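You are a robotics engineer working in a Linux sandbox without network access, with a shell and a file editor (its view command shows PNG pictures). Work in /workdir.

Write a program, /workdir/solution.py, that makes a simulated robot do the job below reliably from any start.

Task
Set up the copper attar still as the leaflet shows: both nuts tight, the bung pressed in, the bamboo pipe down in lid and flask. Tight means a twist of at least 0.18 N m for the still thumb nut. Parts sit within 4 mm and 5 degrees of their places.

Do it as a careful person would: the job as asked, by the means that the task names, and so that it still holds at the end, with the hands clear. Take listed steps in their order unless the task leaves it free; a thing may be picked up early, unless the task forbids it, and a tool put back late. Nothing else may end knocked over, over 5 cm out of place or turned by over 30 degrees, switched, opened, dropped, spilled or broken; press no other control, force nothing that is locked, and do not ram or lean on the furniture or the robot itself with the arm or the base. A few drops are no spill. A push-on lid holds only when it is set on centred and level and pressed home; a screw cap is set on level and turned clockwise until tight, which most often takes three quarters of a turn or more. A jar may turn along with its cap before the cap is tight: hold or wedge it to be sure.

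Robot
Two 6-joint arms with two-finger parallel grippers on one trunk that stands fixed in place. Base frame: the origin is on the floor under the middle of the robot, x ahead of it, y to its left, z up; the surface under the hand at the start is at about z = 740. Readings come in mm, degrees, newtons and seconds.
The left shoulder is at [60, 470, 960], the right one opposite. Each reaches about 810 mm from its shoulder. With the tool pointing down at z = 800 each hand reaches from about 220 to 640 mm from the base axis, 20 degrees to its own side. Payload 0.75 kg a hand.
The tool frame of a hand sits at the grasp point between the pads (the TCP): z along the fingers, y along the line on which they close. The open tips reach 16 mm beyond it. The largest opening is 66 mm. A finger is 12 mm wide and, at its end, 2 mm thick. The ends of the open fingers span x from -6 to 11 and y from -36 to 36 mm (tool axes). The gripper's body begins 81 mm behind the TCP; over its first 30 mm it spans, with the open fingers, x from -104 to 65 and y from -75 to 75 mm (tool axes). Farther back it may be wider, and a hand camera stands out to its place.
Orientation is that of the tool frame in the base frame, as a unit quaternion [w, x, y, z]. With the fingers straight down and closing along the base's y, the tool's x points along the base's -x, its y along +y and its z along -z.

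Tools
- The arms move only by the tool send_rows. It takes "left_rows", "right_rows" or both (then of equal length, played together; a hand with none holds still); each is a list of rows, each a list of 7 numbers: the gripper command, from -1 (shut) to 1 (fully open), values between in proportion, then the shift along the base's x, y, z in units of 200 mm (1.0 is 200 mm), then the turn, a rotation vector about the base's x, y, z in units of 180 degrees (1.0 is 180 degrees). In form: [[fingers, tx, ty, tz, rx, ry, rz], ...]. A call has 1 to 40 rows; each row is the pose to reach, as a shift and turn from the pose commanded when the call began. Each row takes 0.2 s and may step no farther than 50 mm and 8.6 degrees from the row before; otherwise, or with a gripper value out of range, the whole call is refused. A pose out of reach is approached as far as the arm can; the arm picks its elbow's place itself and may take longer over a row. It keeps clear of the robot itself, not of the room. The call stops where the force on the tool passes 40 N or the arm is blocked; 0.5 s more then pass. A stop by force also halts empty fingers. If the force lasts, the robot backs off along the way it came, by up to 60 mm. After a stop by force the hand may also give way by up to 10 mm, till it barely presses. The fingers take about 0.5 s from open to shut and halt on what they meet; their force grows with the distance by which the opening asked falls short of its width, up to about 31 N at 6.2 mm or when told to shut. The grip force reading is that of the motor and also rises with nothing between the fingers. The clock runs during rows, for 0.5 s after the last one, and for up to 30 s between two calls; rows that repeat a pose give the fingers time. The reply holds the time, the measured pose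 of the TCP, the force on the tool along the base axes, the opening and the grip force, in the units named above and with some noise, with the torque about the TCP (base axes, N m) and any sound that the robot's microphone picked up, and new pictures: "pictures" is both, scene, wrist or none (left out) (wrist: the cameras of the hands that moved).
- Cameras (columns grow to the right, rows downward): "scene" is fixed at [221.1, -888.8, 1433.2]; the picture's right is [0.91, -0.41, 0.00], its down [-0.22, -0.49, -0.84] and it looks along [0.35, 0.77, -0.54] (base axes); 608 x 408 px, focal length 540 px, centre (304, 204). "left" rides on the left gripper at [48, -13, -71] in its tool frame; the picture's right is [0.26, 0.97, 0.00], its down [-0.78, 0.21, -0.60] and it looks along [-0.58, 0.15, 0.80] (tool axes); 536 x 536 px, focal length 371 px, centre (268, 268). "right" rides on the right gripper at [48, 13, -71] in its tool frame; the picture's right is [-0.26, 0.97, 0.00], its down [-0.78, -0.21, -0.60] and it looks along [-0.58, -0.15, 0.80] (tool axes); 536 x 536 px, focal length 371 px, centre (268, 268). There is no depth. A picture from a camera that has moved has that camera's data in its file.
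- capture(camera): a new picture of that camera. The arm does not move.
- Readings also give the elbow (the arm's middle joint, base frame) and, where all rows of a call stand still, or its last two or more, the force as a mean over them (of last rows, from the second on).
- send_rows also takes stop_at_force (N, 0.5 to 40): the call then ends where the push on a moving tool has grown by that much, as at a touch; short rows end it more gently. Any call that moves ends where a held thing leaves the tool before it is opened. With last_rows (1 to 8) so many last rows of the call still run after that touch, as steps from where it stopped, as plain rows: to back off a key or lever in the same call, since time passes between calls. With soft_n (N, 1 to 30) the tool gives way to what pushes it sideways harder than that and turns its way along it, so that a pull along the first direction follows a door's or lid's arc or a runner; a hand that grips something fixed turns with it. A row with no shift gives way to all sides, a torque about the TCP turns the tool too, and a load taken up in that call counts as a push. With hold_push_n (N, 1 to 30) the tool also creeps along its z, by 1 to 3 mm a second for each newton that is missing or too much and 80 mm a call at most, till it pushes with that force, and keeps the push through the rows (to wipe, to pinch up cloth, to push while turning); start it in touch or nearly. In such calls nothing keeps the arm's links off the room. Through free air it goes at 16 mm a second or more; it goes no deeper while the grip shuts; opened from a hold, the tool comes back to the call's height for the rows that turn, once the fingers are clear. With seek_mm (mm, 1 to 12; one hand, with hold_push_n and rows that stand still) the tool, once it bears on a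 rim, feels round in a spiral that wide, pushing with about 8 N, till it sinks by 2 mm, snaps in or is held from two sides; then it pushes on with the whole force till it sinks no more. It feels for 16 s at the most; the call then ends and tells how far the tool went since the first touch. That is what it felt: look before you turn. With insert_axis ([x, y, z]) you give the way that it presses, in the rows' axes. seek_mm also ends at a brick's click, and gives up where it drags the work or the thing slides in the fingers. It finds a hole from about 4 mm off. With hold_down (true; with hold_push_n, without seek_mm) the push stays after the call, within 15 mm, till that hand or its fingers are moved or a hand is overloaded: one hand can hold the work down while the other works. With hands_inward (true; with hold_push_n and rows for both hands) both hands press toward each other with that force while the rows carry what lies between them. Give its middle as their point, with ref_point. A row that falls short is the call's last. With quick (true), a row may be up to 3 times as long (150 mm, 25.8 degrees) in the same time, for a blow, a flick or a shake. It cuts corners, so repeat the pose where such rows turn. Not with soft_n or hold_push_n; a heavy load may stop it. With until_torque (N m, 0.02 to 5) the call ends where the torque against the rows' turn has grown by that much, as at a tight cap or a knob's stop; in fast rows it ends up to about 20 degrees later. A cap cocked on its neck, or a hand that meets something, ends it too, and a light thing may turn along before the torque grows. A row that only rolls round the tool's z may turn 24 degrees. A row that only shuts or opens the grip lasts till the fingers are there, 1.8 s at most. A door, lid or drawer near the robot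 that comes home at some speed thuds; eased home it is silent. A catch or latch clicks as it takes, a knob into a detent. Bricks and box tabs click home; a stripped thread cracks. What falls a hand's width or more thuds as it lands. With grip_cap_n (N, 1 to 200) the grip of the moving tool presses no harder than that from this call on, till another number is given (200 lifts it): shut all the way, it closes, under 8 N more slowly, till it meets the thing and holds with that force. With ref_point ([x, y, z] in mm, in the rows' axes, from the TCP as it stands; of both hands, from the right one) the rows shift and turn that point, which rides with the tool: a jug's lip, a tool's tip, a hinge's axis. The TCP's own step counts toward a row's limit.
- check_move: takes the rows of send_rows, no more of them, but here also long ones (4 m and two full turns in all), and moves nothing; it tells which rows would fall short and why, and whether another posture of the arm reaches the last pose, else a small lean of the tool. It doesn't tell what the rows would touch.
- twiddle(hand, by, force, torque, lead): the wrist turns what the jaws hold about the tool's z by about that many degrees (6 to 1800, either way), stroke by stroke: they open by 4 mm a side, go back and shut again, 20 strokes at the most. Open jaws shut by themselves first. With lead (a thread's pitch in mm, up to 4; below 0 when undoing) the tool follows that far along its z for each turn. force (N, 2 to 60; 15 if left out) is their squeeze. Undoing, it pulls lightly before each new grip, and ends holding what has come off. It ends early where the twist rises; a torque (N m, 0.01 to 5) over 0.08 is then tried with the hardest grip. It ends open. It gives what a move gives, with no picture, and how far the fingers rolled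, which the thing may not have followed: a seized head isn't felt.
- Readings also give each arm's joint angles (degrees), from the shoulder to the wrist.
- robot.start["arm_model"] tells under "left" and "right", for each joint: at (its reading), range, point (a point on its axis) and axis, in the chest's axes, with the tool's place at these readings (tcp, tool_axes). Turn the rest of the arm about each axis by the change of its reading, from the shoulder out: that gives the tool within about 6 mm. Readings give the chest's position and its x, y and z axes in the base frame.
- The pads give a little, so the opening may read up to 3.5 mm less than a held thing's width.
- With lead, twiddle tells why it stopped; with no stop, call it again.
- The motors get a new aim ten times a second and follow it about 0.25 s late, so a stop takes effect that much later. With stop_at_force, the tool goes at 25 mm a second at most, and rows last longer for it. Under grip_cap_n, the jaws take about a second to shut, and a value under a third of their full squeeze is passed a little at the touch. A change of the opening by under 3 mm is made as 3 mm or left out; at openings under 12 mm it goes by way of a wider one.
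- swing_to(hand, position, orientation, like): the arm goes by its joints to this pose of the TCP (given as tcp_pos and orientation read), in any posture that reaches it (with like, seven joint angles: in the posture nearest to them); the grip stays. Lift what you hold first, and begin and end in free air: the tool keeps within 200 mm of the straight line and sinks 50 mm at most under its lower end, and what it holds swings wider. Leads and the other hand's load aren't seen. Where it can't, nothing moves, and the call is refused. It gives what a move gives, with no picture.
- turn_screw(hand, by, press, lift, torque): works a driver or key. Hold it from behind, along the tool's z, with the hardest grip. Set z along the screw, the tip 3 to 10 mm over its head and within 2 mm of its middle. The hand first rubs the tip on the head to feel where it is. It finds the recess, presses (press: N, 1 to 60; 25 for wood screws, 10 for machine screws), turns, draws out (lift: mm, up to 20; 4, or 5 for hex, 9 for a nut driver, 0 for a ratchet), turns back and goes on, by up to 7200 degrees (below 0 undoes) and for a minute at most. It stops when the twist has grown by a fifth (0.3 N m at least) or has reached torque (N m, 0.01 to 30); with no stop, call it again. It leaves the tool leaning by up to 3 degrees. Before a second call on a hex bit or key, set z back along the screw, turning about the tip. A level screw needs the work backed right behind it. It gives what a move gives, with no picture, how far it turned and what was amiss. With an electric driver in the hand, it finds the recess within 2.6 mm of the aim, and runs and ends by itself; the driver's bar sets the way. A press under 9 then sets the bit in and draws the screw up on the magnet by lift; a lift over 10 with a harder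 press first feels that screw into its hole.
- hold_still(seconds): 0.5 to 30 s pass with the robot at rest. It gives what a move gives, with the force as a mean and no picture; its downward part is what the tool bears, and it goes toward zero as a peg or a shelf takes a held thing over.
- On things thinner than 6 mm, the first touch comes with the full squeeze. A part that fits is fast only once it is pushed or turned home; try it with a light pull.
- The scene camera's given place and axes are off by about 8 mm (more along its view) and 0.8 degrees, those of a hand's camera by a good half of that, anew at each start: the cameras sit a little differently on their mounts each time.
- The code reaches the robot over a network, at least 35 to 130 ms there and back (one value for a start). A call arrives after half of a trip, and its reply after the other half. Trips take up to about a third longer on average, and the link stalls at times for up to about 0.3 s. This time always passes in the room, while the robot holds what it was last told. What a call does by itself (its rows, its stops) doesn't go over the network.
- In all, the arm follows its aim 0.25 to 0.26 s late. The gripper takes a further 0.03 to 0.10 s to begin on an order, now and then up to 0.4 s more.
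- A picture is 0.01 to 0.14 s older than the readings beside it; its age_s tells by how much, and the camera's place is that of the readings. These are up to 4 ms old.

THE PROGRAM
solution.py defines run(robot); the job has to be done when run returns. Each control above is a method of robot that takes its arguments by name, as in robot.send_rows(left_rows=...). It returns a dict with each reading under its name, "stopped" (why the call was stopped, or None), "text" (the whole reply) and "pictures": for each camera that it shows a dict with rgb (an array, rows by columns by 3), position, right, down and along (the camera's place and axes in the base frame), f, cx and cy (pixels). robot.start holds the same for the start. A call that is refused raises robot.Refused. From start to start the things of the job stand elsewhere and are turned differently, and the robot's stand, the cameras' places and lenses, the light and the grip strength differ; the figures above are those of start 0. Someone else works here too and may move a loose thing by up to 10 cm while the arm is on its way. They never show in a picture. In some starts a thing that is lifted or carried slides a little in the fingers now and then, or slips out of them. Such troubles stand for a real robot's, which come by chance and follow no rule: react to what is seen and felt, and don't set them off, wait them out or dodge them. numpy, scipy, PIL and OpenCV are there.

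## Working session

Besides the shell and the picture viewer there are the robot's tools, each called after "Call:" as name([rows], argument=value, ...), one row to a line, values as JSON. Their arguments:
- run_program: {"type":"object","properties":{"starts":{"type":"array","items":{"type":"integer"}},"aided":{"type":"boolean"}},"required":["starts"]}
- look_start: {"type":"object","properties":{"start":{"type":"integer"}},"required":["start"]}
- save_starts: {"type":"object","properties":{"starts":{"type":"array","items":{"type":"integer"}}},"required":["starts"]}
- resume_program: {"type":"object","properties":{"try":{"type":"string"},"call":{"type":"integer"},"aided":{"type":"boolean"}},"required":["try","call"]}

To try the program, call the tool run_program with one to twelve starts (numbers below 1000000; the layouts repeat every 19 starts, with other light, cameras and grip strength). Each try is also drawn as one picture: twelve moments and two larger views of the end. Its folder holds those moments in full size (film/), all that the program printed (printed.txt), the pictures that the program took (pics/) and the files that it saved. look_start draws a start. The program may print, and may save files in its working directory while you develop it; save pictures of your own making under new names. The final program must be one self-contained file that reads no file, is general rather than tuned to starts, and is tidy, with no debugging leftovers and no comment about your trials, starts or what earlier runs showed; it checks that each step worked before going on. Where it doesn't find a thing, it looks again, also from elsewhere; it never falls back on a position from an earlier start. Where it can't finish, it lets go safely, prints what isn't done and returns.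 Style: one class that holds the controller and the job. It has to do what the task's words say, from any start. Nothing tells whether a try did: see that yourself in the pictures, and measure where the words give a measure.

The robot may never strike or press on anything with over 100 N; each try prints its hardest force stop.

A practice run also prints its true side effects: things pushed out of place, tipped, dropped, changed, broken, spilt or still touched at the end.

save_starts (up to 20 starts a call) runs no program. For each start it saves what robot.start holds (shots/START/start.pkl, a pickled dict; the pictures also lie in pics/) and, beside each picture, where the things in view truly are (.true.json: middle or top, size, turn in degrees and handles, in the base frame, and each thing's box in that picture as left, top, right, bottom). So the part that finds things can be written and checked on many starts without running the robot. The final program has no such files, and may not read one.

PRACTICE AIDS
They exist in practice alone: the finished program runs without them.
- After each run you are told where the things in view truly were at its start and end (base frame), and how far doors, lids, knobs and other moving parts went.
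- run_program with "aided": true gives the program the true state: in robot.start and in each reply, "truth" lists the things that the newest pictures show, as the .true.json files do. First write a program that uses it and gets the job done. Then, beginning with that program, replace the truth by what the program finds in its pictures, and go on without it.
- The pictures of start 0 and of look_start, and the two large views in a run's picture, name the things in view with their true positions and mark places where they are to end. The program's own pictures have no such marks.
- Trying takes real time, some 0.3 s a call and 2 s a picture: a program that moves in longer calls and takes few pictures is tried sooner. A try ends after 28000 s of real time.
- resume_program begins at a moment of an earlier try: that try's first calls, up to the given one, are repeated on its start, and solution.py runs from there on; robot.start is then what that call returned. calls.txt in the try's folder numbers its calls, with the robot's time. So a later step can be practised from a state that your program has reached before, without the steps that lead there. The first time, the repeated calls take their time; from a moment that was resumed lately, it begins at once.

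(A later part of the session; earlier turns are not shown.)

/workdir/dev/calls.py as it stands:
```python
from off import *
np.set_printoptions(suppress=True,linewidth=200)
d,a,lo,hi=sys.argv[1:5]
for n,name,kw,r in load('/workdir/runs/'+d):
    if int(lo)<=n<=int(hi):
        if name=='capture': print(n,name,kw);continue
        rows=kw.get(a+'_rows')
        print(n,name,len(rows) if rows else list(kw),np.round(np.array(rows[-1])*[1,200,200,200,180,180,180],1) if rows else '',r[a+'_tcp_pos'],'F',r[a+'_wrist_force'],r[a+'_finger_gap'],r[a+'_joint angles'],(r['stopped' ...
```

```bash
cd /workdir/dev; python3 calls.py 072_start224 left 126 142 | cut -c1-260; cd ..; sed -n 1,277p src/f_class_move.py
```

```text
126 send_rows ['right_rows']  [552.3, -21.8, 931.9] F [-10.2, 13.5, -5.1] 15.7 [49.7, 57.4, 0.0, 29.4, -19.4, 59.9, 25.6] 
127 capture {'camera': 'right'}
128 capture {'camera': 'left'}
129 capture {'camera': 'right'}
130 send_rows 7 [-1.  -6.1  5.8 50.1 -0.7 -1.  -0.6] [548.9, -19.0, 939.1] F [19.7, -23.1, -7.8] 15.7 [49.7, 58.6, 0.0, 24.8, -18.3, 64.9, 23.1] 
131 send_rows 20 [ -1.    1.5   5.1 -27.7  -8.6   9.7  10.3] [544.3, -17.3, 943.9] F [-0.1, -0.2, -5.6] 15.4 [48.6, 57.8, 0.0, 24.5, -12.8, 66.5, 35.0] 
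132 send_rows 3 [-1.  -0.2 -0.  -2.9 -0.8  1.   0.9] [544.4, -18.1, 944.1] F [3.7, -4.3, -4.0] 15.4 [48.6, 57.7, 0.0, 24.6, -12.7, 66.3, 36.3] 
133 capture {'camera': 'left'}
134 capture {'camera': 'right'}
135 send_rows 3 [-1.  -2.   2.  19.1 -0.7 -0.7 -0.1] [544.0, -16.6, 951.3] F [13.8, -16.4, -4.3] 15.4 [48.4, 57.2, 0.0, 24.2, -12.1, 67.0, 36.2] 
136 send_rows ['right_rows']  [544.0, -16.5, 951.2] F [13.6, -15.9, -3.3] 15.4 [48.4, 57.2, 0.0, 24.2, -12.1, 67.0, 36.2] 
137 send_rows 20 [ -1.  -33.9 267.8  12.   -1.5   5.4  70.5] [540.2, 1.2, 940.6] F [-5.8, 7.0, -5.6] 15.4 [47.8, 55.8, 0.0, 27.5, -12.5, 69.6, 37.8] stopped in row 5 (left hand): 
138 send_rows 10 [ -1.  -10.6  10.   55.6  -0.5  -0.6  -0.4] [532.9, 5.8, 979.2] F [6.5, -7.6, -5.9] 15.4 [47.9, 55.4, 0.0, 20.6, -11.8, 77.0, 35.5] 
139 swing_to ['hand', 'position', 'orientation']  [528.9, 10.5, 957.1] F [3.6, -5.5, -2.6] 15.4 [47.9, 54.3, 0.0, 26.3, -11.9, 75.3, 35.9] 
140 send_rows 20 [ -1.  -32.  297.    5.4  -3.5  -7.6  70.4] [497.0, 304.3, 967.8] F [8.1, -6.6, -4.7] 15.4 [34.6, 17.5, 0.0, 91.3, -37.0, 68.1, 106.4] 
141 send_rows 9 [  -1.    -8.1   21.5 -119.4    1.    -0.8    4.2] [486.7, 328.0, 862.6] F [-0.1, -0.9, -1.0] 15.4 [33.7, 24.3, 0.0, 104.2, -46.7, 54.5, 126.8] 
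142 send_rows 3 [-1.   0.1  0.1 -6.   0.  -0.  -0. ] [487.0, 327.9, 857.2] F [1.4, -1.3, 0.0] 15.4 [33.7, 25.0, 0.0, 104.3, -47.1, 53.9, 127.5] 
class StillBuilder:
    """Moves the arms, keeps track of the parts and puts the still together."""

    def __init__(self, robot):
        self.robot = robot
        self.reply = robot.start
        self.arms = [
            Record(name=name, side=side, body=body_points(side), error=np.zeros(18), foot=SAME, tip=SAME,
                   nominal=None, mount=None, lens=None, window=None, grey=None,
                   command=None, aim=None, slack=np.zeros(6), trim=np.zeros(6), drag=3.0, in_step=False,
                   parked=True, opening=66.0, held=None, in_hand=None, plan=None, unreached=[])
            for name, side in (("left", 1), ("right", -1))]
        self.things = {}
        self.outlying = np.zeros(MAP_CELLS)
        self.built = ["stove"]
        self.searches = 0
        self.failed_tilts = {name: [] for name in SEATS}
        self.threads = {name: Record(turns=0.0, torques=[], excess=0.0) for name in NUTS}

    # ------------------------------------------------------------ moving

    def other(self, arm):
        return self.arms[arm is self.arms[0]]

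    def reading(self, arm, what):
        return np.array(self.reply[f"{arm.name}_{what}"])

    def read_pose(self, arm):
        pose = shift(*self.reading(arm, "tcp_pos"))
        pose[:3, :3] = Rotation.from_quat(self.reading(arm, "orientation")[[1, 2, 3, 0]]).as_matrix()
        return pose

    def joints(self, arm):
        return joint_angles(arm.side, self.read_pose(arm))

    def tool(self, arm, joints=None):
        """Where the tool truly is at these joint readings (by default: now)."""
        joints = self.joints(arm) if joints is None else joints
        return arm.foot @ tool_pose(arm.side, joints + arm.error[:6]) @ arm.tip

    @staticmethod
    def solve(arm, poses):
        """The joint readings at which the tool truly has these poses, as far as the joints allow."""
        low, high = JOINT_LOW - 2, JOINT_HIGH + 2
        joints = joint_angles(arm.side, inverse(arm.foot) @ poses @ inverse(arm.tip), low[2] + arm.error[2])
        return np.clip(joints - arm.error[:6], low, high)

    def reaches(self, arm, pose, within):
        return length((self.tool(arm, self.solve(arm, pose)) - pose)[:3, 3]) < within

    @staticmethod
    def failures_near(arm, joints):
        """For each posture, how often the arm has been stopped on its way to one like it."""
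        return sum(abs(joints - posture).max(axis=-1) < 20 for posture in arm.unreached)

    def swing(self, arm, joints):
        """An absolute move through free air, after which the commanded pose is known."""
        pose = tool_pose(arm.side, joints)
        orientation = Rotation.from_matrix(pose[:3, :3]).as_quat()[[3, 0, 1, 2]]
        self.reply = self.robot.swing_to(hand=arm.name, position=pose[:3, 3].tolist(),
                                         orientation=orientation.tolist())
        arm.command, arm.aim, arm.in_step = pose, self.joints(arm), True
        arm.trim = np.zeros(6)

    def lose_step(self, arm):
        """Goes on from where the arm has come to rest, after a call that has ended by itself."""
        arm.aim, arm.trim, arm.in_step = self.joints(arm), np.zeros(6), False
        arm.command, arm.slack = tool_pose(arm.side, arm.aim - servo_lag(arm.aim)[0]), np.zeros(6)

    def send(self, arm, commands, **options):
        """Plays commanded poses as rows."""
        poses = [arm.command]
        for command in commands:
            poses += self.between(poses[-1], command, 40)
        for first in range(1, len(poses), 20):
            batch = poses[first:first + 20]
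            steps = [difference(pose, arm.command) / np.repeat([200, 180], 3) for pose in batch]
            rows = [[float(np.clip(arm.opening / 33 - 1, -1, 1)), *step.tolist()] for step in steps]
            self.reply = self.robot.send_rows(**{f"{arm.name}_rows": rows}, **options)
            arm.command = batch[-1]
            if arm.held:
                self.things[arm.held].pose = self.tool(arm) @ arm.in_hand
            if self.reply["stopped"] or "out of reach" in self.reply["text"]:
                reason = self.reply["stopped"] or "out of reach"
                if "left the tool" in reason:
                    arm.held = None
                elif not options:
                    arm.unreached.append(arm.aim)
                self.lose_step(arm)
                raise RuntimeError(f"the {arm.name} arm stopped: {reason}")

    def follow(self, arm, path, rest=1, **options):
        """Goes through joint readings, a row for each, allowing for sag and friction."""
        commands = []
        for joints in path:
            arm.slack = np.clip(arm.slack + (joints - arm.aim) / 0.6, -1, 1)
            arm.aim = joints
            sag, friction = servo_lag(joints)
            commands.append(tool_pose(arm.side, joints - sag + friction * arm.slack + arm.trim))
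        self.send(arm, commands + commands[-1:] * rest, **options)

    @staticmethod
    def between(start, goal, pace):
        """Poses on the straight way to the goal, at most pace mm or a fifth as many degrees apart."""
        way = difference(goal, start)
        count = int(max(length(way[:3]), 5 * length(way[3:])) / pace) + 1
        return [partway(start, goal, (k + 1) / count) for k in range(count)]

    def glide(self, arm, goal, pace=8, **options):
        """Moves the tool along a straight line."""
        poses = np.array(self.between(self.tool(arm, arm.aim), goal, pace))
        self.follow(arm, self.solve(arm, poses), **options)

    def rise(self, arm, by, pace=6):
        self.glide(arm, shift(z=by) @ self.tool(arm, arm.aim), pace)

    def steer(self, arm, goal, keys):
        """Trims the joints towards a pose; tells whether that still takes no more than free air would.

        The large joints move in jerks, so the wrist does the fine work.
        """
        joints = self.joints(arm)
        error, screws = self.solve(arm, goal) - joints, joint_screws(arm.side, joints + arm.error[:6])
        sideways = [(screws[:, :3] + np.cross(screws[:, 3:], key))[:, :2] for key in apply(goal, keys)]
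        effect = np.hstack([*sideways, 20 * screws[:, 3:]]).T
        reaches = [length((apply(pose, -HAND * UP) - shoulder(arm.side))[:2]) for pose in (goal, self.tool(arm))]
        change = error * np.repeat([abs(error[0]) > 0.2, np.ptp(reaches) > 2.5, 0], [1, 2, 3])
        change[3:] = np.linalg.lstsq(effect[:, 3:], effect @ (error - change), rcond=None)[0]
        arm.slack = np.where(change * arm.slack < -0.05, 0.2 * np.sign(change), arm.slack)
        trim = arm.trim + np.repeat([0.7, 0.5], 3) * change
        free = (abs(trim) < MOST_TRIM).all()
        DEBUG and not free and print(" SAT", np.round(trim, 1), end="")
        arm.trim = trim if free else arm.trim / 2
        return free

    def lower(self, arm, goal, end, keys, within=np.inf, under=2.5, past=-np.inf):
        """Lowers the tool to a height over a pose, or till it is borne; tells the height that it reached.

        On the way it steers its key points to within this distance of their plumb lines. Where it
        overshoots by more than under, it comes back up, unless it is past the given height.
        """
        def offsets(joints=None):
            return apply(self.tool(arm, joints), keys) - apply(goal, keys)

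        if not self.reaches(arm, shift(z=end) @ goal, 15):
            raise RuntimeError(f"the {arm.name} hand can't come straight down")
        aimed, height, behind = offsets(arm.aim)[:, Z].mean(), offsets()[:, Z].mean(), 0.0
        for count in range(22):
            if -under < height - end < 0.8 and length(offsets()[:, :2]).max() < within + 0.05 * count:
                break
            if count and np.isfinite(within) and not self.steer(arm, shift(z=height) @ goal, keys):
                within = np.inf
            step = np.clip(min(height - end, max(0.6 * (height - end), 1.5)), -5, 3 if behind else 16 if count else 6)
            step *= not -under < step < 0.8
            aimed -= step
            self.glide(arm, shift(z=aimed) @ goal, 4)
            before, height = height, offsets()[:, Z].mean()
            behind = behind + step - (before - height) if before - height < 0.6 * step and step > 0 else 0.0
            push = self.reading(arm, "wrist_force")[Z] - arm.drag
            DEBUG and print(" %.1f/%.1f%s" % (height, length(offsets()[:, :2]).max(), "!%d" % push if push > 1.5 else ""), end="")
            if height < past or behind > 12 or push > (2.5 if behind > 3 else 10):
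                break
            if step > 5 and not behind and not arm.held:
                arm.drag += 0.3 * push
            if count > 2 and length(offsets()[:, :2].mean(axis=0)) > 15:
                raise RuntimeError(f"the {arm.name} hand is held off its way")
        DEBUG and print(" |", end="")
        return height

    def straddle(self, arm, goal, within):
        """Brings the open fingers down round a part, and makes sure that they have got there."""
        self.lower(arm, goal, 0, FINGERTIPS, within)
        if length(apply(self.tool(arm), FINGERTIPS) - apply(goal, FINGERTIPS)).max() > 6:
            raise RuntimeError(f"the {arm.name} fingers don't get round the part")

    def feel_for_hole(self, arm):
        """Lets the robot move the held part round on the rim that bears it, till it sinks in."""
        with contextlib.suppress(RuntimeError):
            self.send(arm, [arm.command] * 5, hold_push_n=3, seek_mm=5, insert_axis=[0, 0, -1])
        self.lose_step(arm)

    def press(self, arm, force):
        """Bears straight down, ever harder, and eases off again; tells whether something snapped in.

        Each joint is told to go as far ahead as its spring needs for a plumb force.
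        """
        screws = joint_screws(arm.side, self.joints(arm) + arm.error[:6])
        sinking = -(screws[:, :3] + np.cross(screws[:, 3:], apply(self.tool(arm), FINGERTIPS).mean(axis=0)))[:, Z]
        ahead = np.degrees(sinking) / JOINT_STIFFNESS
        arm.aim, arm.slack = self.joints(arm), np.clip(sinking, -1, 1)
        snapped = False
        for newtons in np.linspace(5, force, 9):
            arm.trim = newtons * ahead
            self.follow(arm, [arm.aim], rest=3)
            DEBUG and print("   press %.0f" % newtons, np.round(self.tool(arm)[:3, 3] - self.tool(arm, arm.aim)[:3, 3], 1), self.reading(arm, "mean force"), self.reading(arm, "finger_gap"))
            if snapped or length(self.reading(arm, "wrist_force")) > 35:
                break
            snapped = "snap" in self.reply.get("heard", "")
        for share in (0.7, 0.5, 0.0):
            arm.trim = share * arm.trim
            self.follow(arm, [arm.aim])
        return snapped

    def set_fingers(self, arm, opening):
        arm.opening = opening
        self.send(arm, [arm.command] * 3)

    def limbs(self, arm):
        """The arm as things, which block views and ways."""
        tool, gap = self.tool(arm), self.reading(arm, "finger_gap")
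        return [Record(shape=FOREARM_SHAPE, pose=joint_frames(arm.side, self.joints(arm))[3]),
                Record(shape=HAND_SHAPE, pose=tool),
                *(Record(shape=FINGER_SHAPE, pose=tool @ turn(Z, angle) @ shift(y=gap / 2)) for angle in (0, 180))]

    def free_room(self, *left_out, beside=None):
        """Height maps of the table, without some things and with a wide berth round an arm."""
        things = [thing for name, thing in self.things.items() if name not in left_out]
        if beside and not beside.parked:
            things += [Record(shape=limb.shape, pose=shift(x, y) @ limb.pose)
                       for limb in self.limbs(beside)[:2] for x in (-20, 20) for y in (-20, 20)]
        return height_maps(things)

    def hand_clearance(self, arm, maps, poses, joints):
        """How clear the hand, its load and the forearm stay at each pose."""
        points = [arm.body, finger_points(self.reading(arm, "finger_gap") if arm.held else 66)]
        if arm.held:
            points.append(apply(arm.in_hand, self.things[arm.held].shape.points[::4]))
        return clearance(maps, np.hstack([carried(poses, np.vstack(points)), forearm_points(poses, joints)]))

    def raised(self, arm, joints, height):
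        """The posture with the tool lifted to a height, and drawn in where the arm is too short."""
        pose = self.tool(arm, joints)
        pose[Z, 3] = max(pose[Z, 3], height)
        inward = -turn(Z, joints[0])[:3, X]
        while self.solve(arm, pose)[2] < min(JOINT_LOW[2], joints[2] - 0.1):
            pose = shift(*inward * 3) @ pose
        return self.solve(arm, pose)

    def route(self, arm, goal, height, pace):
        """Joint readings, a row apart, that lead up to a height, across and down to the goal."""
        stops = np.array([arm.aim, self.raised(arm, arm.aim, height), self.raised(arm, goal, height), goal])
        path = []
        for start, end in zip(stops, stops[1:]):
            way = difference(self.tool(arm, end), self.tool(arm, start))
            extent = max(length(way[:3]), 5 * length(way[3:]), 4 * abs(end - start).max())
            even = np.linspace(0, 1, 2 + int(1.3 * extent / pace))[1:, None]
            path += list(start + (end - start) * (even - 0.05 * np.sin(2 * np.pi * even)))

    def travel(self, arm, goal, alone=True):
        """Takes the hand to a pose by the lowest route that keeps clear of things."""
        if alone and not self.other(arm).held:
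            self.park(self.other(arm))
        arm.parked = False
        if not arm.in_step:
            self.rise(arm, 50)
            self.swing(arm, arm.aim)
        maps, routes = self.free_room(arm.held, beside=self.other(arm)), []
        joints = self.solve(arm, goal)
        hanging = self.tool(arm)[Z, 3] - self.things[arm.held].pose[Z, 3] if arm.held else 0
        lowest = CRUISING + hanging if length((goal - self.tool(arm))[:2, 3]) > 60 else TABLE
        for height in np.arange(lowest, TABLE + 420, 40):
            path = np.vstack([arm.aim, self.route(arm, joints, height, 12)])
            kept = self.hand_clearance(arm, maps, np.array([self.tool(arm, q) for q in path]), path)
            steps = np.arange(len(kept))
            wanted = np.minimum(np.minimum(kept[0] + steps, kept[-1] + steps[::-1]) - 2, MARGINS[-1])
            routes.append((np.maximum(wanted - kept, 0).sum(), height))
            if routes[-1][0] == 0:
                break
        arm.trim = np.zeros(6)
        self.follow(arm, self.route(arm, joints, min(routes)[1], 24 if arm.held else 38))

    def park(self, arm):
        if not arm.parked:
            self.travel(arm, reach_pose(arm.side, *PARKED), alone=False)
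            arm.parked = True
```

```bash
cd /workdir; sed -n 272,345p src/h_class_work.py
```

```text
    def put_in(self, name, plan):
        """Threads the held part into its seat, and keeps hold of it till it is seen to be there.

        The other hand's camera watches, from a new side for each try.
        """
        arm, place = plan.arm, SEATS[name]
        hover, spin, views = place.top + HOVER, None, []

        def goal():
            return self.seat_pose(name) @ spin @ inverse(arm.in_hand)

        def in_reach():
            heights = place.short, place.gate
            return spin is not None and all(self.reaches(arm, shift(z=height) @ goal(), 8) for height in heights)

        def down_to(height, *precision):
            return self.lower(arm, goal(), height, apply(arm.in_hand, place.keys), *precision)

        for _ in range(6):
            if not in_reach():
                spin = self.handiest(arm, shift(z=place.short) @ self.seat_pose(name), hover, plan.hold.opening)
                self.travel(arm, shift(z=hover) @ goal())
                self.check_grip(arm, name, plan.hold)
                views = self.look_at(name, [Record(arm=arm, joints=arm.aim), *views[1:]], elevation=25)
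            self.measure(arm)
            if not in_reach():
                continue
            self.clear_seat(arm)
            if place.play < 2:
                down_to(place.gate + 9, 1.5, 6)
                self.measure(arm)
            height = down_to(place.gate + 2.5, 0.4 * place.play, 2.5, place.gate - 1)
            if height < place.gate + 4.5:
                height = down_to(place.short, 1.2 if place.play > 1 or place.short else np.inf)
            if name in NUTS and height > place.proud + 2.5:
                self.feel_for_hole(arm)
            self.check_grip(arm, name, plan.hold)
            self.measure(arm)
            if self.sits(name, max(place.proud, place.short)):
                return
            self.rise(arm, hover - self.misfit(name)[1] + 4, 5)
            spin = None
        raise RuntimeError(f"the {name} doesn't go into its seat")

    def inspect(self, name, proud):
        """Looks at a part that has been let go; tells whether it is in its seat."""
        views = self.look_at(name, [self.photograph(arm) for arm in self.arms if not arm.parked])
        if name == "lid":
            self.track(views, name, NUDGED)
        self.fit_base(views, name)
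        score = self.refit(views, [name], IN_SEAT)
        return self.sits(name, proud) and score > SEEN

    def stroke_for(self, name, lowest):
        """The arm and the grasps, in turning order, that make the best stroke on a nut at this place.

        The fingers' flanks keep well clear of the spout, since rubbing on it feels like a tight nut.
        """
        maps, options = self.free_room(name), []
        flanks = np.array([point for point in finger_points(NUT_OPENING - 6) if point[Z] < 0])
        for arm, tilt, skew in itertools.product(self.arms, np.arange(-45, 46, 2.5), (0, -10, 10, -15, 15, -20, 20)):
            slanted = shift(z=10.5 - skew ** 2 / 300) @ turn(X, skew) @ turn(Y, -tilt) @ HANGING
            grasps = turn(Z, -np.arange(0, 360, STROKE_STEP)) @ slanted
            poses = shift(*lowest) @ grasps
            costs = self.posture_costs(arm, maps, poses, 5, NUT_OPENING) + abs(tilt) / 5 + skew ** 2 / 20
            able = np.isfinite(costs)
            costs[able] += 2 * crowding(maps, poses[able], flanks, NUT_OPENING)
            joints = self.solve(arm, poses)
            costs[abs(joints - np.roll(joints, 1, axis=0)).max(axis=1) > 3 * STROKE_STEP] = np.inf
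            for first in np.flatnonzero(np.isfinite(costs)):
                order = (first + np.arange(280 // STROKE_STEP)) % len(costs)
                total = np.maximum.accumulate(costs[order])[1:] + 800 / STROKE_STEP / np.arange(1, len(order))
                options.append((total.min(), arm, grasps[order[:total.argmin() + 2]]))
```

```bash
cd /workdir; cp solution.py bak/final_073.py; rm -rf bak/src_073; cp -r src bak/src_073; head -40 solution.py; tail -8 solution.py; grep -nE "open\(|pickle|truth" solution.py
```

```text
"""Sets up the copper attar still with two arms and their hand cameras.

Lengths are in mm and angles in degrees; a pose is a 4x4 matrix in the base frame.
The arms first calibrate themselves on the parts that they see. Each part is then
found by its outline, gripped, measured in the fingers, set in its place and checked.
"""
import contextlib
import itertools
from types import SimpleNamespace as Record

import cv2
import numpy as np
from scipy.optimize import least_squares
from scipy.spatial.distance import cdist
from scipy.spatial.transform import Rotation

# ---------------------------------------------------------------- poses

X, Y, Z = 0, 1, 2
SAME = np.eye(4)
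UP = np.array([0.0, 0.0, 1.0])
PLUMB = np.array([1e-4, 1e-4, -1.0])  # a hair off, so that no ray runs along a wall
TABLE = 740.0


def shift(x=0.0, y=0.0, z=0.0):
    pose = np.eye(4)
    pose[:3, 3] = x, y, z
    return pose


def turn(axis, degrees):
    """A turn about a coordinate axis; an array of angles gives an array of poses."""
    angle = np.radians(degrees)
    pose = np.tile(SAME, np.shape(angle) + (1, 1))
    i, j = (axis + 1) % 3, (axis + 2) % 3
    pose[..., i, i] = pose[..., j, j] = np.cos(angle)
    pose[..., j, i] = np.sin(angle)
    pose[..., i, j] = -np.sin(angle)
    return pose
            with contextlib.suppress(*TROUBLES, self.robot.Refused):
                self.park(arm)
        undone = ", ".join(f"{step.__name__.replace('_', ' ')} {name}" for step, name in steps)
        print(f"Not done: {undone}." if steps else "The still is set up.")


def run(robot):
    StillBuilder(robot).run()
```

Call:
run_program(starts=[225,226,227,228,229,230,231,232,233])

```text
start 225: the program ran to its end; ended at 2215 s after 1144 calls; force stops 0; side effects: none; picture: runs/073_start225/film.png
truly, at the start (base frame, mm): clay stove middle [475.0, -6.0, 787.0], turned -88.0 degrees; spirit burner middle [314.0, 450.0, 757.0], turned 23.0 degrees; still pot middle [523.0, 286.0, 800.0], turned 92.0 degrees; steam sieve middle [698.0, 450.0, 785.0], turned 102.0 degrees; petal basket middle [501.0, 523.0, 770.0], turned -158.0 degrees; sealing ring middle [303.0, 89.0, 744.0], turned -85.0 degrees; still lid middle [319.0, 298.0, 766.0], turned -12.0 degrees; cooling tub middle [488.0, -265.0, 772.0], turned -100.0 degrees; receiver flask middle [659.0, -377.0, 802.0], turned 144.0 degrees; bamboo pipe middle [309.0, -324.0, 811.0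], turned -92.0 degrees; still thumb nut middle [246.0, -193.0, 748.0], turned 156.0 degrees; still thumb nut middle [238.0, 112.0, 751.0], turned 100.0 degrees; cork bung middle [373.0, -343.0, 752.0], turned -8.0 degrees; nut holder middle [310.0, -65.0, 750.0], turned -90.0 degrees; pipe holder middle [309.0, -324.0, 782.0], turned -92.0 degrees
truly, at the end (base frame, mm): clay stove middle [476.0, -7.0, 787.0], turned -88.0 degrees; still pot middle [474.0, 78.0, 855.0], turned 90.0 degrees; sealing ring middle [474.0, 80.0, 893.0], turned -86.0 degrees; still lid middle [476.0, 78.0, 923.0], turned 90.0 degrees; cooling tub middle [479.0, -97.0, 787.0], turned -104.0 degrees; receiver flask middle [478.0, -98.0, 822.0], turned -174.0 degrees; bamboo pipe middle [477.0, -10.0, 929.0], turned -89.0 degrees; still thumb nut middle [547.0, 78.0, 908.0], turned -112.0 degrees; cork bung middle [478.0, -98.0, 884.0], turned -87.0 degrees; pipe holder middle [308.0, -324.0, 782.0], turned -92.0 degrees
The still is set up.

start 226: the program ran to its end; ended at 2044 s after 1077 calls; force stops 0; side effects: none; picture: runs/073_start226/film.png
truly, at the start (base frame, mm): clay stove middle [435.0, -110.0, 787.0], turned -89.0 degrees; spirit burner middle [210.0, 352.0, 757.0], turned 104.0 degrees; still pot middle [438.0, 213.0, 800.0], turned -5.0 degrees; steam sieve middle [442.0, 413.0, 785.0], turned -86.0 degrees; petal basket middle [312.0, 394.0, 770.0], turned 70.0 degrees; sealing ring middle [256.0, 4.0, 744.0], turned -86.0 degrees; still lid middle [262.0, 195.0, 766.0], turned 11.0 degrees; cooling tub middle [538.0, -406.0, 772.0], turned 87.0 degrees; receiver flask middle [460.0, -564.0, 802.0], turned -59.0 degrees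; bamboo pipe middle [328.0, -440.0, 811.0], turned -94.0 degrees; still thumb nut middle [264.0, -361.0, 748.0], turned -157.0 degrees; still thumb nut middle [410.0, -345.0, 748.0], turned -161.0 degrees; cork bung middle [412.0, -431.0, 752.0], turned 47.0 degrees; nut holder middle [260.0, -165.0, 750.0], turned -90.0 degrees; pipe holder middle [328.0, -440.0, 782.0], turned -94.0 degrees; leaflet middle [667.0, -11.0, 873.0], turned -94.0 degrees
truly, at the end (base frame, mm): clay stove middle [435.0, -109.0, 787.0], turned -89.0 degrees; still pot middle [432.0, -24.0, 855.0], turned -91.0 degrees; sealing ring middle [433.0, -24.0, 893.0], turned -29.0 degrees; still lid middle [431.0, -23.0, 923.0], turned -91.0 degrees; cooling tub middle [436.0, -201.0, 787.0], turned 90.0 degrees; receiver flask middle [436.0, -201.0, 822.0], turned 160.0 degrees; bamboo pipe middle [434.0, -112.0, 930.0], turned -88.0 degrees; still thumb nut middle [505.0, -26.0, 908.0], turned -139.0 degrees; still thumb nut middle [359.0, -23.0, 908.0], turned 105.0 degrees; cork bung middle [436.0, -201.0, 884.0], turned -155.0 degrees; pipe holder middle [327.0, -440.0, 782.0], turned -95.0 degrees
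The still is set up.

start 227: the program ran to its end; ended at 2661 s after 1501 calls; force stops 0; side effects: none; picture: runs/073_start227/film.png
truly, at the start (base frame, mm): clay stove middle [605.0, 53.0, 787.0], turned -93.0 degrees; spirit burner middle [422.0, 466.0, 757.0], turned -167.0 degrees; still pot middle [632.0, 330.0, 800.0], turned -92.0 degrees; steam sieve middle [761.0, 488.0, 785.0], turned -11.0 degrees; petal basket middle [521.0, 484.0, 770.0], turned 90.0 degrees; sealing ring middle [401.0, 129.0, 744.0], turned -94.0 degrees; still lid middle [425.0, 306.0, 766.0], turned 4.0 degrees; cooling tub middle [680.0, -224.0, 772.0], turned 10.0 degrees; receiver flask middle [604.0, -441.0, 802.0], turned 14.0 degrees; bamboo pipe middle [402.0, -293.0, 811.0], turned -73.0 degrees; still thumb nut middle [350.0, 19.0, 748.0], turned -71.0 degrees; still thumb nut middle [533.0, -222.0, 748.0], turned -177.0 degrees; cork bung middle [400.0, -136.0, 752.0], turned 1.0 degrees; nut holder middle [410.0, -15.0, 750.0], turned -90.0 degrees; pipe holder middle [402.0, -293.0, 782.0], turned -73.0 degrees
truly, at the end (base frame, mm): clay stove middle [605.0, 53.0, 787.0], turned -93.0 degrees; still pot middle [611.0, 139.0, 855.0], turned -94.0 degrees; sealing ring middle [610.0, 138.0, 893.0], turned -129.0 degrees; still lid middle [611.0, 140.0, 923.0], turned -94.0 degrees; cooling tub middle [600.0, -38.0, 787.0], turned 34.0 degrees; receiver flask middle [602.0, -38.0, 822.0], turned -10.0 degrees; bamboo pipe middle [606.0, 51.0, 931.0], turned -93.0 degrees; still thumb nut middle [538.0, 144.0, 908.0], turned -53.0 degrees; still thumb nut middle [683.0, 134.0, 908.0], turned 119.0 degrees; cork bung middle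 [602.0, -38.0, 884.0], turned 84.0 degrees; pipe holder middle [402.0, -293.0, 782.0], turned -73.0 degrees
Setback: the left arm stopped: stopped in row 5 (left hand): the held thing left the tool; the commanded pose is now the measured one.
The still is set up.

start 228: the program ran to its end; ended at 2278 s after 1263 calls; force stops 0; side effects: none; picture: runs/073_start228/film.png
truly, at the start (base frame, mm): clay stove middle [548.0, 5.0, 787.0], turned -93.0 degrees; spirit burner middle [315.0, 437.0, 757.0], turned -21.0 degrees; still pot middle [592.0, 264.0, 800.0], turned -90.0 degrees; steam sieve middle [640.0, 437.0, 785.0], turned 104.0 degrees; petal basket middle [467.0, 431.0, 770.0], turned -102.0 degrees; sealing ring middle [360.0, 85.0, 744.0], turned -90.0 degrees; still lid middle [355.0, 260.0, 766.0], turned -5.0 degrees; cooling tub middle [542.0, -304.0, 772.0], turned -97.0 degrees; receiver flask middle [711.0, -442.0, 802.0], turned -157.0 degrees; bamboo pipe middle [424.0, -362.0, 811.0], turned -87.0 degrees; still thumb nut middle [387.0, -152.0, 748.0], turned 92.0 degrees; still thumb nut middle [366.0, -94.0, 748.0], turned 32.0 degrees; cork bung middle [392.0, -216.0, 752.0], turned -98.0 degrees; nut holder middle [342.0, -46.0, 750.0], turned -105.0 degrees; pipe holder middle [424.0, -362.0, 782.0], turned -87.0 degrees
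truly, at the end (base frame, mm): clay stove middle [548.0, 5.0, 787.0], turned -93.0 degrees; still pot middle [553.0, 90.0, 855.0], turned -95.0 degrees; sealing ring middle [552.0, 92.0, 893.0], turned -94.0 degrees; still lid middle [554.0, 91.0, 923.0], turned 85.0 degrees; cooling tub middle [543.0, -86.0, 787.0], turned 155.0 degrees; receiver flask middle [543.0, -86.0, 822.0], turned -121.0 degrees; bamboo pipe middle [549.0, 2.0, 930.0], turned -93.0 degrees; still thumb nut middle [625.0, 83.0, 908.0], turned -18.0 degrees; cork bung middle [543.0, -86.0, 884.0], turned -11.0 degrees; pipe holder middle [423.0, -363.0, 782.0], turned -87.0 degrees
The still is set up.

start 229: the program ran to its end; ended at 2723 s after 1504 calls; force stops 0; side effects: none; picture: runs/073_start229/film.png
truly, at the start (base frame, mm): clay stove middle [553.0, 69.0, 787.0], turned -90.0 degrees; spirit burner middle [338.0, 542.0, 757.0], turned 67.0 degrees; still pot middle [555.0, 320.0, 800.0], turned -90.0 degrees; steam sieve middle [761.0, 341.0, 785.0], turned 56.0 degrees; petal basket middle [568.0, 529.0, 770.0], turned -36.0 degrees; sealing ring middle [361.0, 136.0, 744.0], turned -80.0 degrees; still lid middle [365.0, 338.0, 766.0], turned 0.0 degrees; cooling tub middle [533.0, -216.0, 772.0], turned -81.0 degrees; receiver flask middle [709.0, -323.0, 802.0], turned -103.0 degrees; bamboo pipe middle [419.0, -293.0, 811.0], turned -90.0 degrees; still thumb nut middle [393.0, -135.0, 748.0], turned 98.0 degrees; still thumb nut middle [354.0, 203.0, 751.0], turned 170.0 degrees; cork bung middle [310.0, -118.0, 752.0], turned -139.0 degrees; nut holder middle [360.0, -15.0, 750.0], turned -90.0 degrees; pipe holder middle [419.0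, -293.0, 782.0], turned -90.0 degrees
truly, at the end (base frame, mm): clay stove middle [554.0, 69.0, 787.0], turned -90.0 degrees; still pot middle [554.0, 154.0, 855.0], turned -91.0 degrees; still lid middle [555.0, 154.0, 923.0], turned 89.0 degrees; cooling tub middle [552.0, -23.0, 787.0], turned -164.0 degrees; receiver flask middle [552.0, -22.0, 822.0], turned -58.0 degrees; bamboo pipe middle [553.0, 66.0, 928.0], turned -91.0 degrees; still thumb nut middle [481.0, 155.0, 908.0], turned -134.0 degrees; still thumb nut middle [627.0, 152.0, 908.0], turned 152.0 degrees; cork bung middle [552.0, -22.0, 884.0], turned 146.0 degrees; pipe holder middle [417.0, -293.0, 782.0], turned -91.0 degrees
Setback: the pipe hasn't stayed in its seat.
Setback: the pipe hasn't stayed in its seat.
The still is set up.

start 230: the program ran to its end; ended at 2047 s after 1103 calls; force stops 0; side effects: none; picture: runs/073_start230/film.png
truly, at the start (base frame, mm): clay stove middle [416.0, -57.0, 787.0], turned -90.0 degrees; spirit burner middle [251.0, 492.0, 757.0], turned 34.0 degrees; still pot middle [447.0, 209.0, 800.0], turned -100.0 degrees; steam sieve middle [477.0, 455.0, 785.0], turned -89.0 degrees; petal basket middle [371.0, 388.0, 770.0], turned 91.0 degrees; sealing ring middle [248.0, 19.0, 744.0], turned -96.0 degrees; still lid middle [255.0, 223.0, 766.0], turned -8.0 degrees; cooling tub middle [429.0, -316.0, 772.0], turned 171.0 degrees; receiver flask middle [411.0, -452.0, 802.0], turned 175.0 degrees; bamboo pipe middle [277.0, -417.0, 811.0], turned -78.0 degrees; still thumb nut middle [537.0, -151.0, 748.0], turned 88.0 degrees; still thumb nut middle [239.0, -4.0, 748.0], turned -89.0 degrees; cork bung middle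 [576.0, -219.0, 752.0], turned -65.0 degrees; nut holder middle [260.0, -115.0, 750.0], turned -90.0 degrees; pipe holder middle [277.0, -417.0, 782.0], turned -78.0 degrees; leaflet middle [736.0, -42.0, 873.0], turned -88.0 degrees
truly, at the end (base frame, mm): clay stove middle [416.0, -57.0, 787.0], turned -90.0 degrees; still pot middle [414.0, 29.0, 855.0], turned -89.0 degrees; still lid middle [415.0, 28.0, 923.0], turned -89.0 degrees; cooling tub middle [416.0, -149.0, 787.0], turned 32.0 degrees; receiver flask middle [415.0, -149.0, 822.0], turned 87.0 degrees; bamboo pipe middle [415.0, -61.0, 929.0], turned -90.0 degrees; still thumb nut middle [341.0, 27.0, 908.0], turned 112.0 degrees; still thumb nut middle [487.0, 30.0, 908.0], turned -64.0 degrees; cork bung middle [415.0, -148.0, 884.0], turned -146.0 degrees; pipe holder middle [276.0, -417.0, 782.0], turned -78.0 degrees
The still is set up.

start 231: the program ran to its end; ended at 2131 s after 1156 calls; force stops 0; side effects: none; picture: runs/073_start231/film.png
truly, at the start (base frame, mm): clay stove middle [533.0, 29.0, 787.0], turned -88.0 degrees; spirit burner middle [324.0, 503.0, 757.0], turned 42.0 degrees; still pot middle [571.0, 319.0, 800.0], turned -95.0 degrees; steam sieve middle [755.0, 395.0, 785.0], turned -26.0 degrees; petal basket middle [555.0, 525.0, 770.0], turned -125.0 degrees; sealing ring middle [360.0, 135.0, 744.0], turned -90.0 degrees; still lid middle [375.0, 318.0, 766.0], turned 0.0 degrees; cooling tub middle [616.0, -246.0, 772.0], turned 88.0 degrees; receiver flask middle [693.0, -409.0, 802.0], turned -168.0 degrees; bamboo pipe middle [468.0, -329.0, 811.0], turned -112.0 degrees; still thumb nut middle [378.0, 207.0, 753.0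], turned 167.0 degrees; still thumb nut middle [397.0, -135.0, 748.0], turned -1.0 degrees; cork bung middle [315.0, -217.0, 752.0], turned -93.0 degrees; nut holder middle [360.0, -15.0, 750.0], turned -90.0 degrees; pipe holder middle [468.0, -329.0, 782.0], turned -112.0 degrees
truly, at the end (base frame, mm): clay stove middle [533.0, 29.0, 787.0], turned -88.0 degrees; still pot middle [529.0, 115.0, 855.0], turned -87.0 degrees; sealing ring middle [529.0, 116.0, 893.0], turned -40.0 degrees; still lid middle [531.0, 115.0, 923.0], turned 92.0 degrees; cooling tub middle [535.0, -62.0, 787.0], turned 89.0 degrees; receiver flask middle [535.0, -63.0, 822.0], turned -125.0 degrees; bamboo pipe middle [533.0, 26.0, 930.0], turned -88.0 degrees; still thumb nut middle [602.0, 118.0, 908.0], turned 113.0 degrees; still thumb nut middle [457.0, 111.0, 908.0], turned 27.0 degrees; cork bung middle [535.0, -63.0, 884.0], turned 146.0 degrees; pipe holder middle [467.0, -329.0, 782.0], turned -112.0 degrees
Setback: the left arm stopped: stopped in row 5 (left hand): the held thing left the tool; the commanded pose is now the measured one.
The still is set up.

start 232: the program ran to its end; ended at 2157 s after 1146 calls; force stops 0; side effects: none; picture: runs/073_start232/film.png
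truly, at the start (base frame, mm): clay stove middle [498.0, 46.0, 787.0], turned -91.0 degrees; spirit burner middle [287.0, 463.0, 757.0], turned -21.0 degrees; still pot middle [493.0, 318.0, 800.0], turned -95.0 degrees; steam sieve middle [698.0, 499.0, 785.0], turned 131.0 degrees; petal basket middle [500.0, 447.0, 770.0], turned -84.0 degrees; sealing ring middle [316.0, 132.0, 744.0], turned -98.0 degrees; still lid middle [297.0, 302.0, 766.0], turned 0.0 degrees; cooling tub middle [577.0, -233.0, 772.0], turned 102.0 degrees; receiver flask middle [556.0, -401.0, 802.0], turned 94.0 degrees; bamboo pipe middle [358.0, -272.0, 811.0], turned -97.0 degrees; still thumb nut middle [317.0, 79.0, 756.0], turned -123.0 degrees; still thumb nut middle [287.0, -248.0, 748.0], turned -28.0 degrees; cork bung middle [450.0, -227.0, 752.0], turned -147.0 degrees; nut holder middle [310.0, -15.0, 750.0], turned -90.0 degrees; pipe holder middle [358.0, -272.0, 782.0], turned -97.0 degrees
truly, at the end (base frame, mm): clay stove middle [499.0, 46.0, 787.0], turned -92.0 degrees; still pot middle [502.0, 131.0, 855.0], turned -94.0 degrees; still lid middle [503.0, 132.0, 923.0], turned -94.0 degrees; cooling tub middle [496.0, -46.0, 787.0], turned 126.0 degrees; receiver flask middle [495.0, -46.0, 822.0], turned 104.0 degrees; bamboo pipe middle [499.0, 43.0, 931.0], turned -93.0 degrees; still thumb nut middle [575.0, 126.0, 908.0], turned 89.0 degrees; still thumb nut middle [429.0, 136.0, 908.0], turned -173.0 degrees; cork bung middle [495.0, -46.0, 884.0], turned 116.0 degrees; pipe holder middle [358.0, -272.0, 782.0], turned -97.0 degrees
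The still is set up.

start 233: the program ran to its end; ended at 2255 s after 1241 calls; force stops 0; side effects: none; picture: runs/073_start233/film.png
truly, at the start (base frame, mm): clay stove middle [571.0, 69.0, 787.0], turned -93.0 degrees; spirit burner middle [535.0, 559.0, 757.0], turned 134.0 degrees; still pot middle [641.0, 342.0, 800.0], turned -92.0 degrees; steam sieve middle [715.0, 482.0, 785.0], turned 72.0 degrees; petal basket middle [488.0, 406.0, 770.0], turned -104.0 degrees; sealing ring middle [392.0, 119.0, 744.0], turned -95.0 degrees; still lid middle [348.0, 348.0, 766.0], turned 3.0 degrees; cooling tub middle [578.0, -208.0, 772.0], turned -73.0 degrees; receiver flask middle [563.0, -373.0, 802.0], turned 10.0 degrees; bamboo pipe middle [433.0, -334.0, 811.0], turned -91.0 degrees; still thumb nut middle [415.0, 95.0, 748.0], turned -121.0 degrees; still thumb nut middle [298.0, 111.0, 748.0], turned 136.0 degrees; cork bung middle [380.0, -143.0, 752.0], turned 29.0 degrees; nut holder middle [360.0, -15.0, 750.0], turned -90.0 degrees; pipe holder middle [433.0, -334.0, 782.0], turned -91.0 degrees
truly, at the end (base frame, mm): clay stove middle [572.0, 68.0, 787.0], turned -93.0 degrees; still pot middle [576.0, 154.0, 855.0], turned -92.0 degrees; sealing ring middle [577.0, 156.0, 893.0], turned -113.0 degrees; still lid middle [578.0, 154.0, 923.0], turned 87.0 degrees; cooling tub middle [567.0, -23.0, 787.0], turned 38.0 degrees; receiver flask middle [566.0, -24.0, 822.0], turned -2.0 degrees; bamboo pipe middle [572.0, 65.0, 930.0], turned -94.0 degrees; still thumb nut middle [503.0, 157.0, 908.0], turned -126.0 degrees; still thumb nut middle [649.0, 151.0, 908.0], turned 5.0 degrees; cork bung middle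 [566.0, -23.0, 884.0], turned 82.0 degrees; pipe holder middle [433.0, -334.0, 782.0], turned -91.0 degrees
Setback: the left arm stopped: stopped in row 8 (left hand): the held thing left the tool; the commanded pose is now the measured one.
Setback: the sieve isn't where it was.
Setback: the left arm stopped: stopped in row 8 (left hand): the held thing left the tool; the commanded pose is now the measured one.
Setback: the right arm stopped: out of reach.
The still is set up.
```

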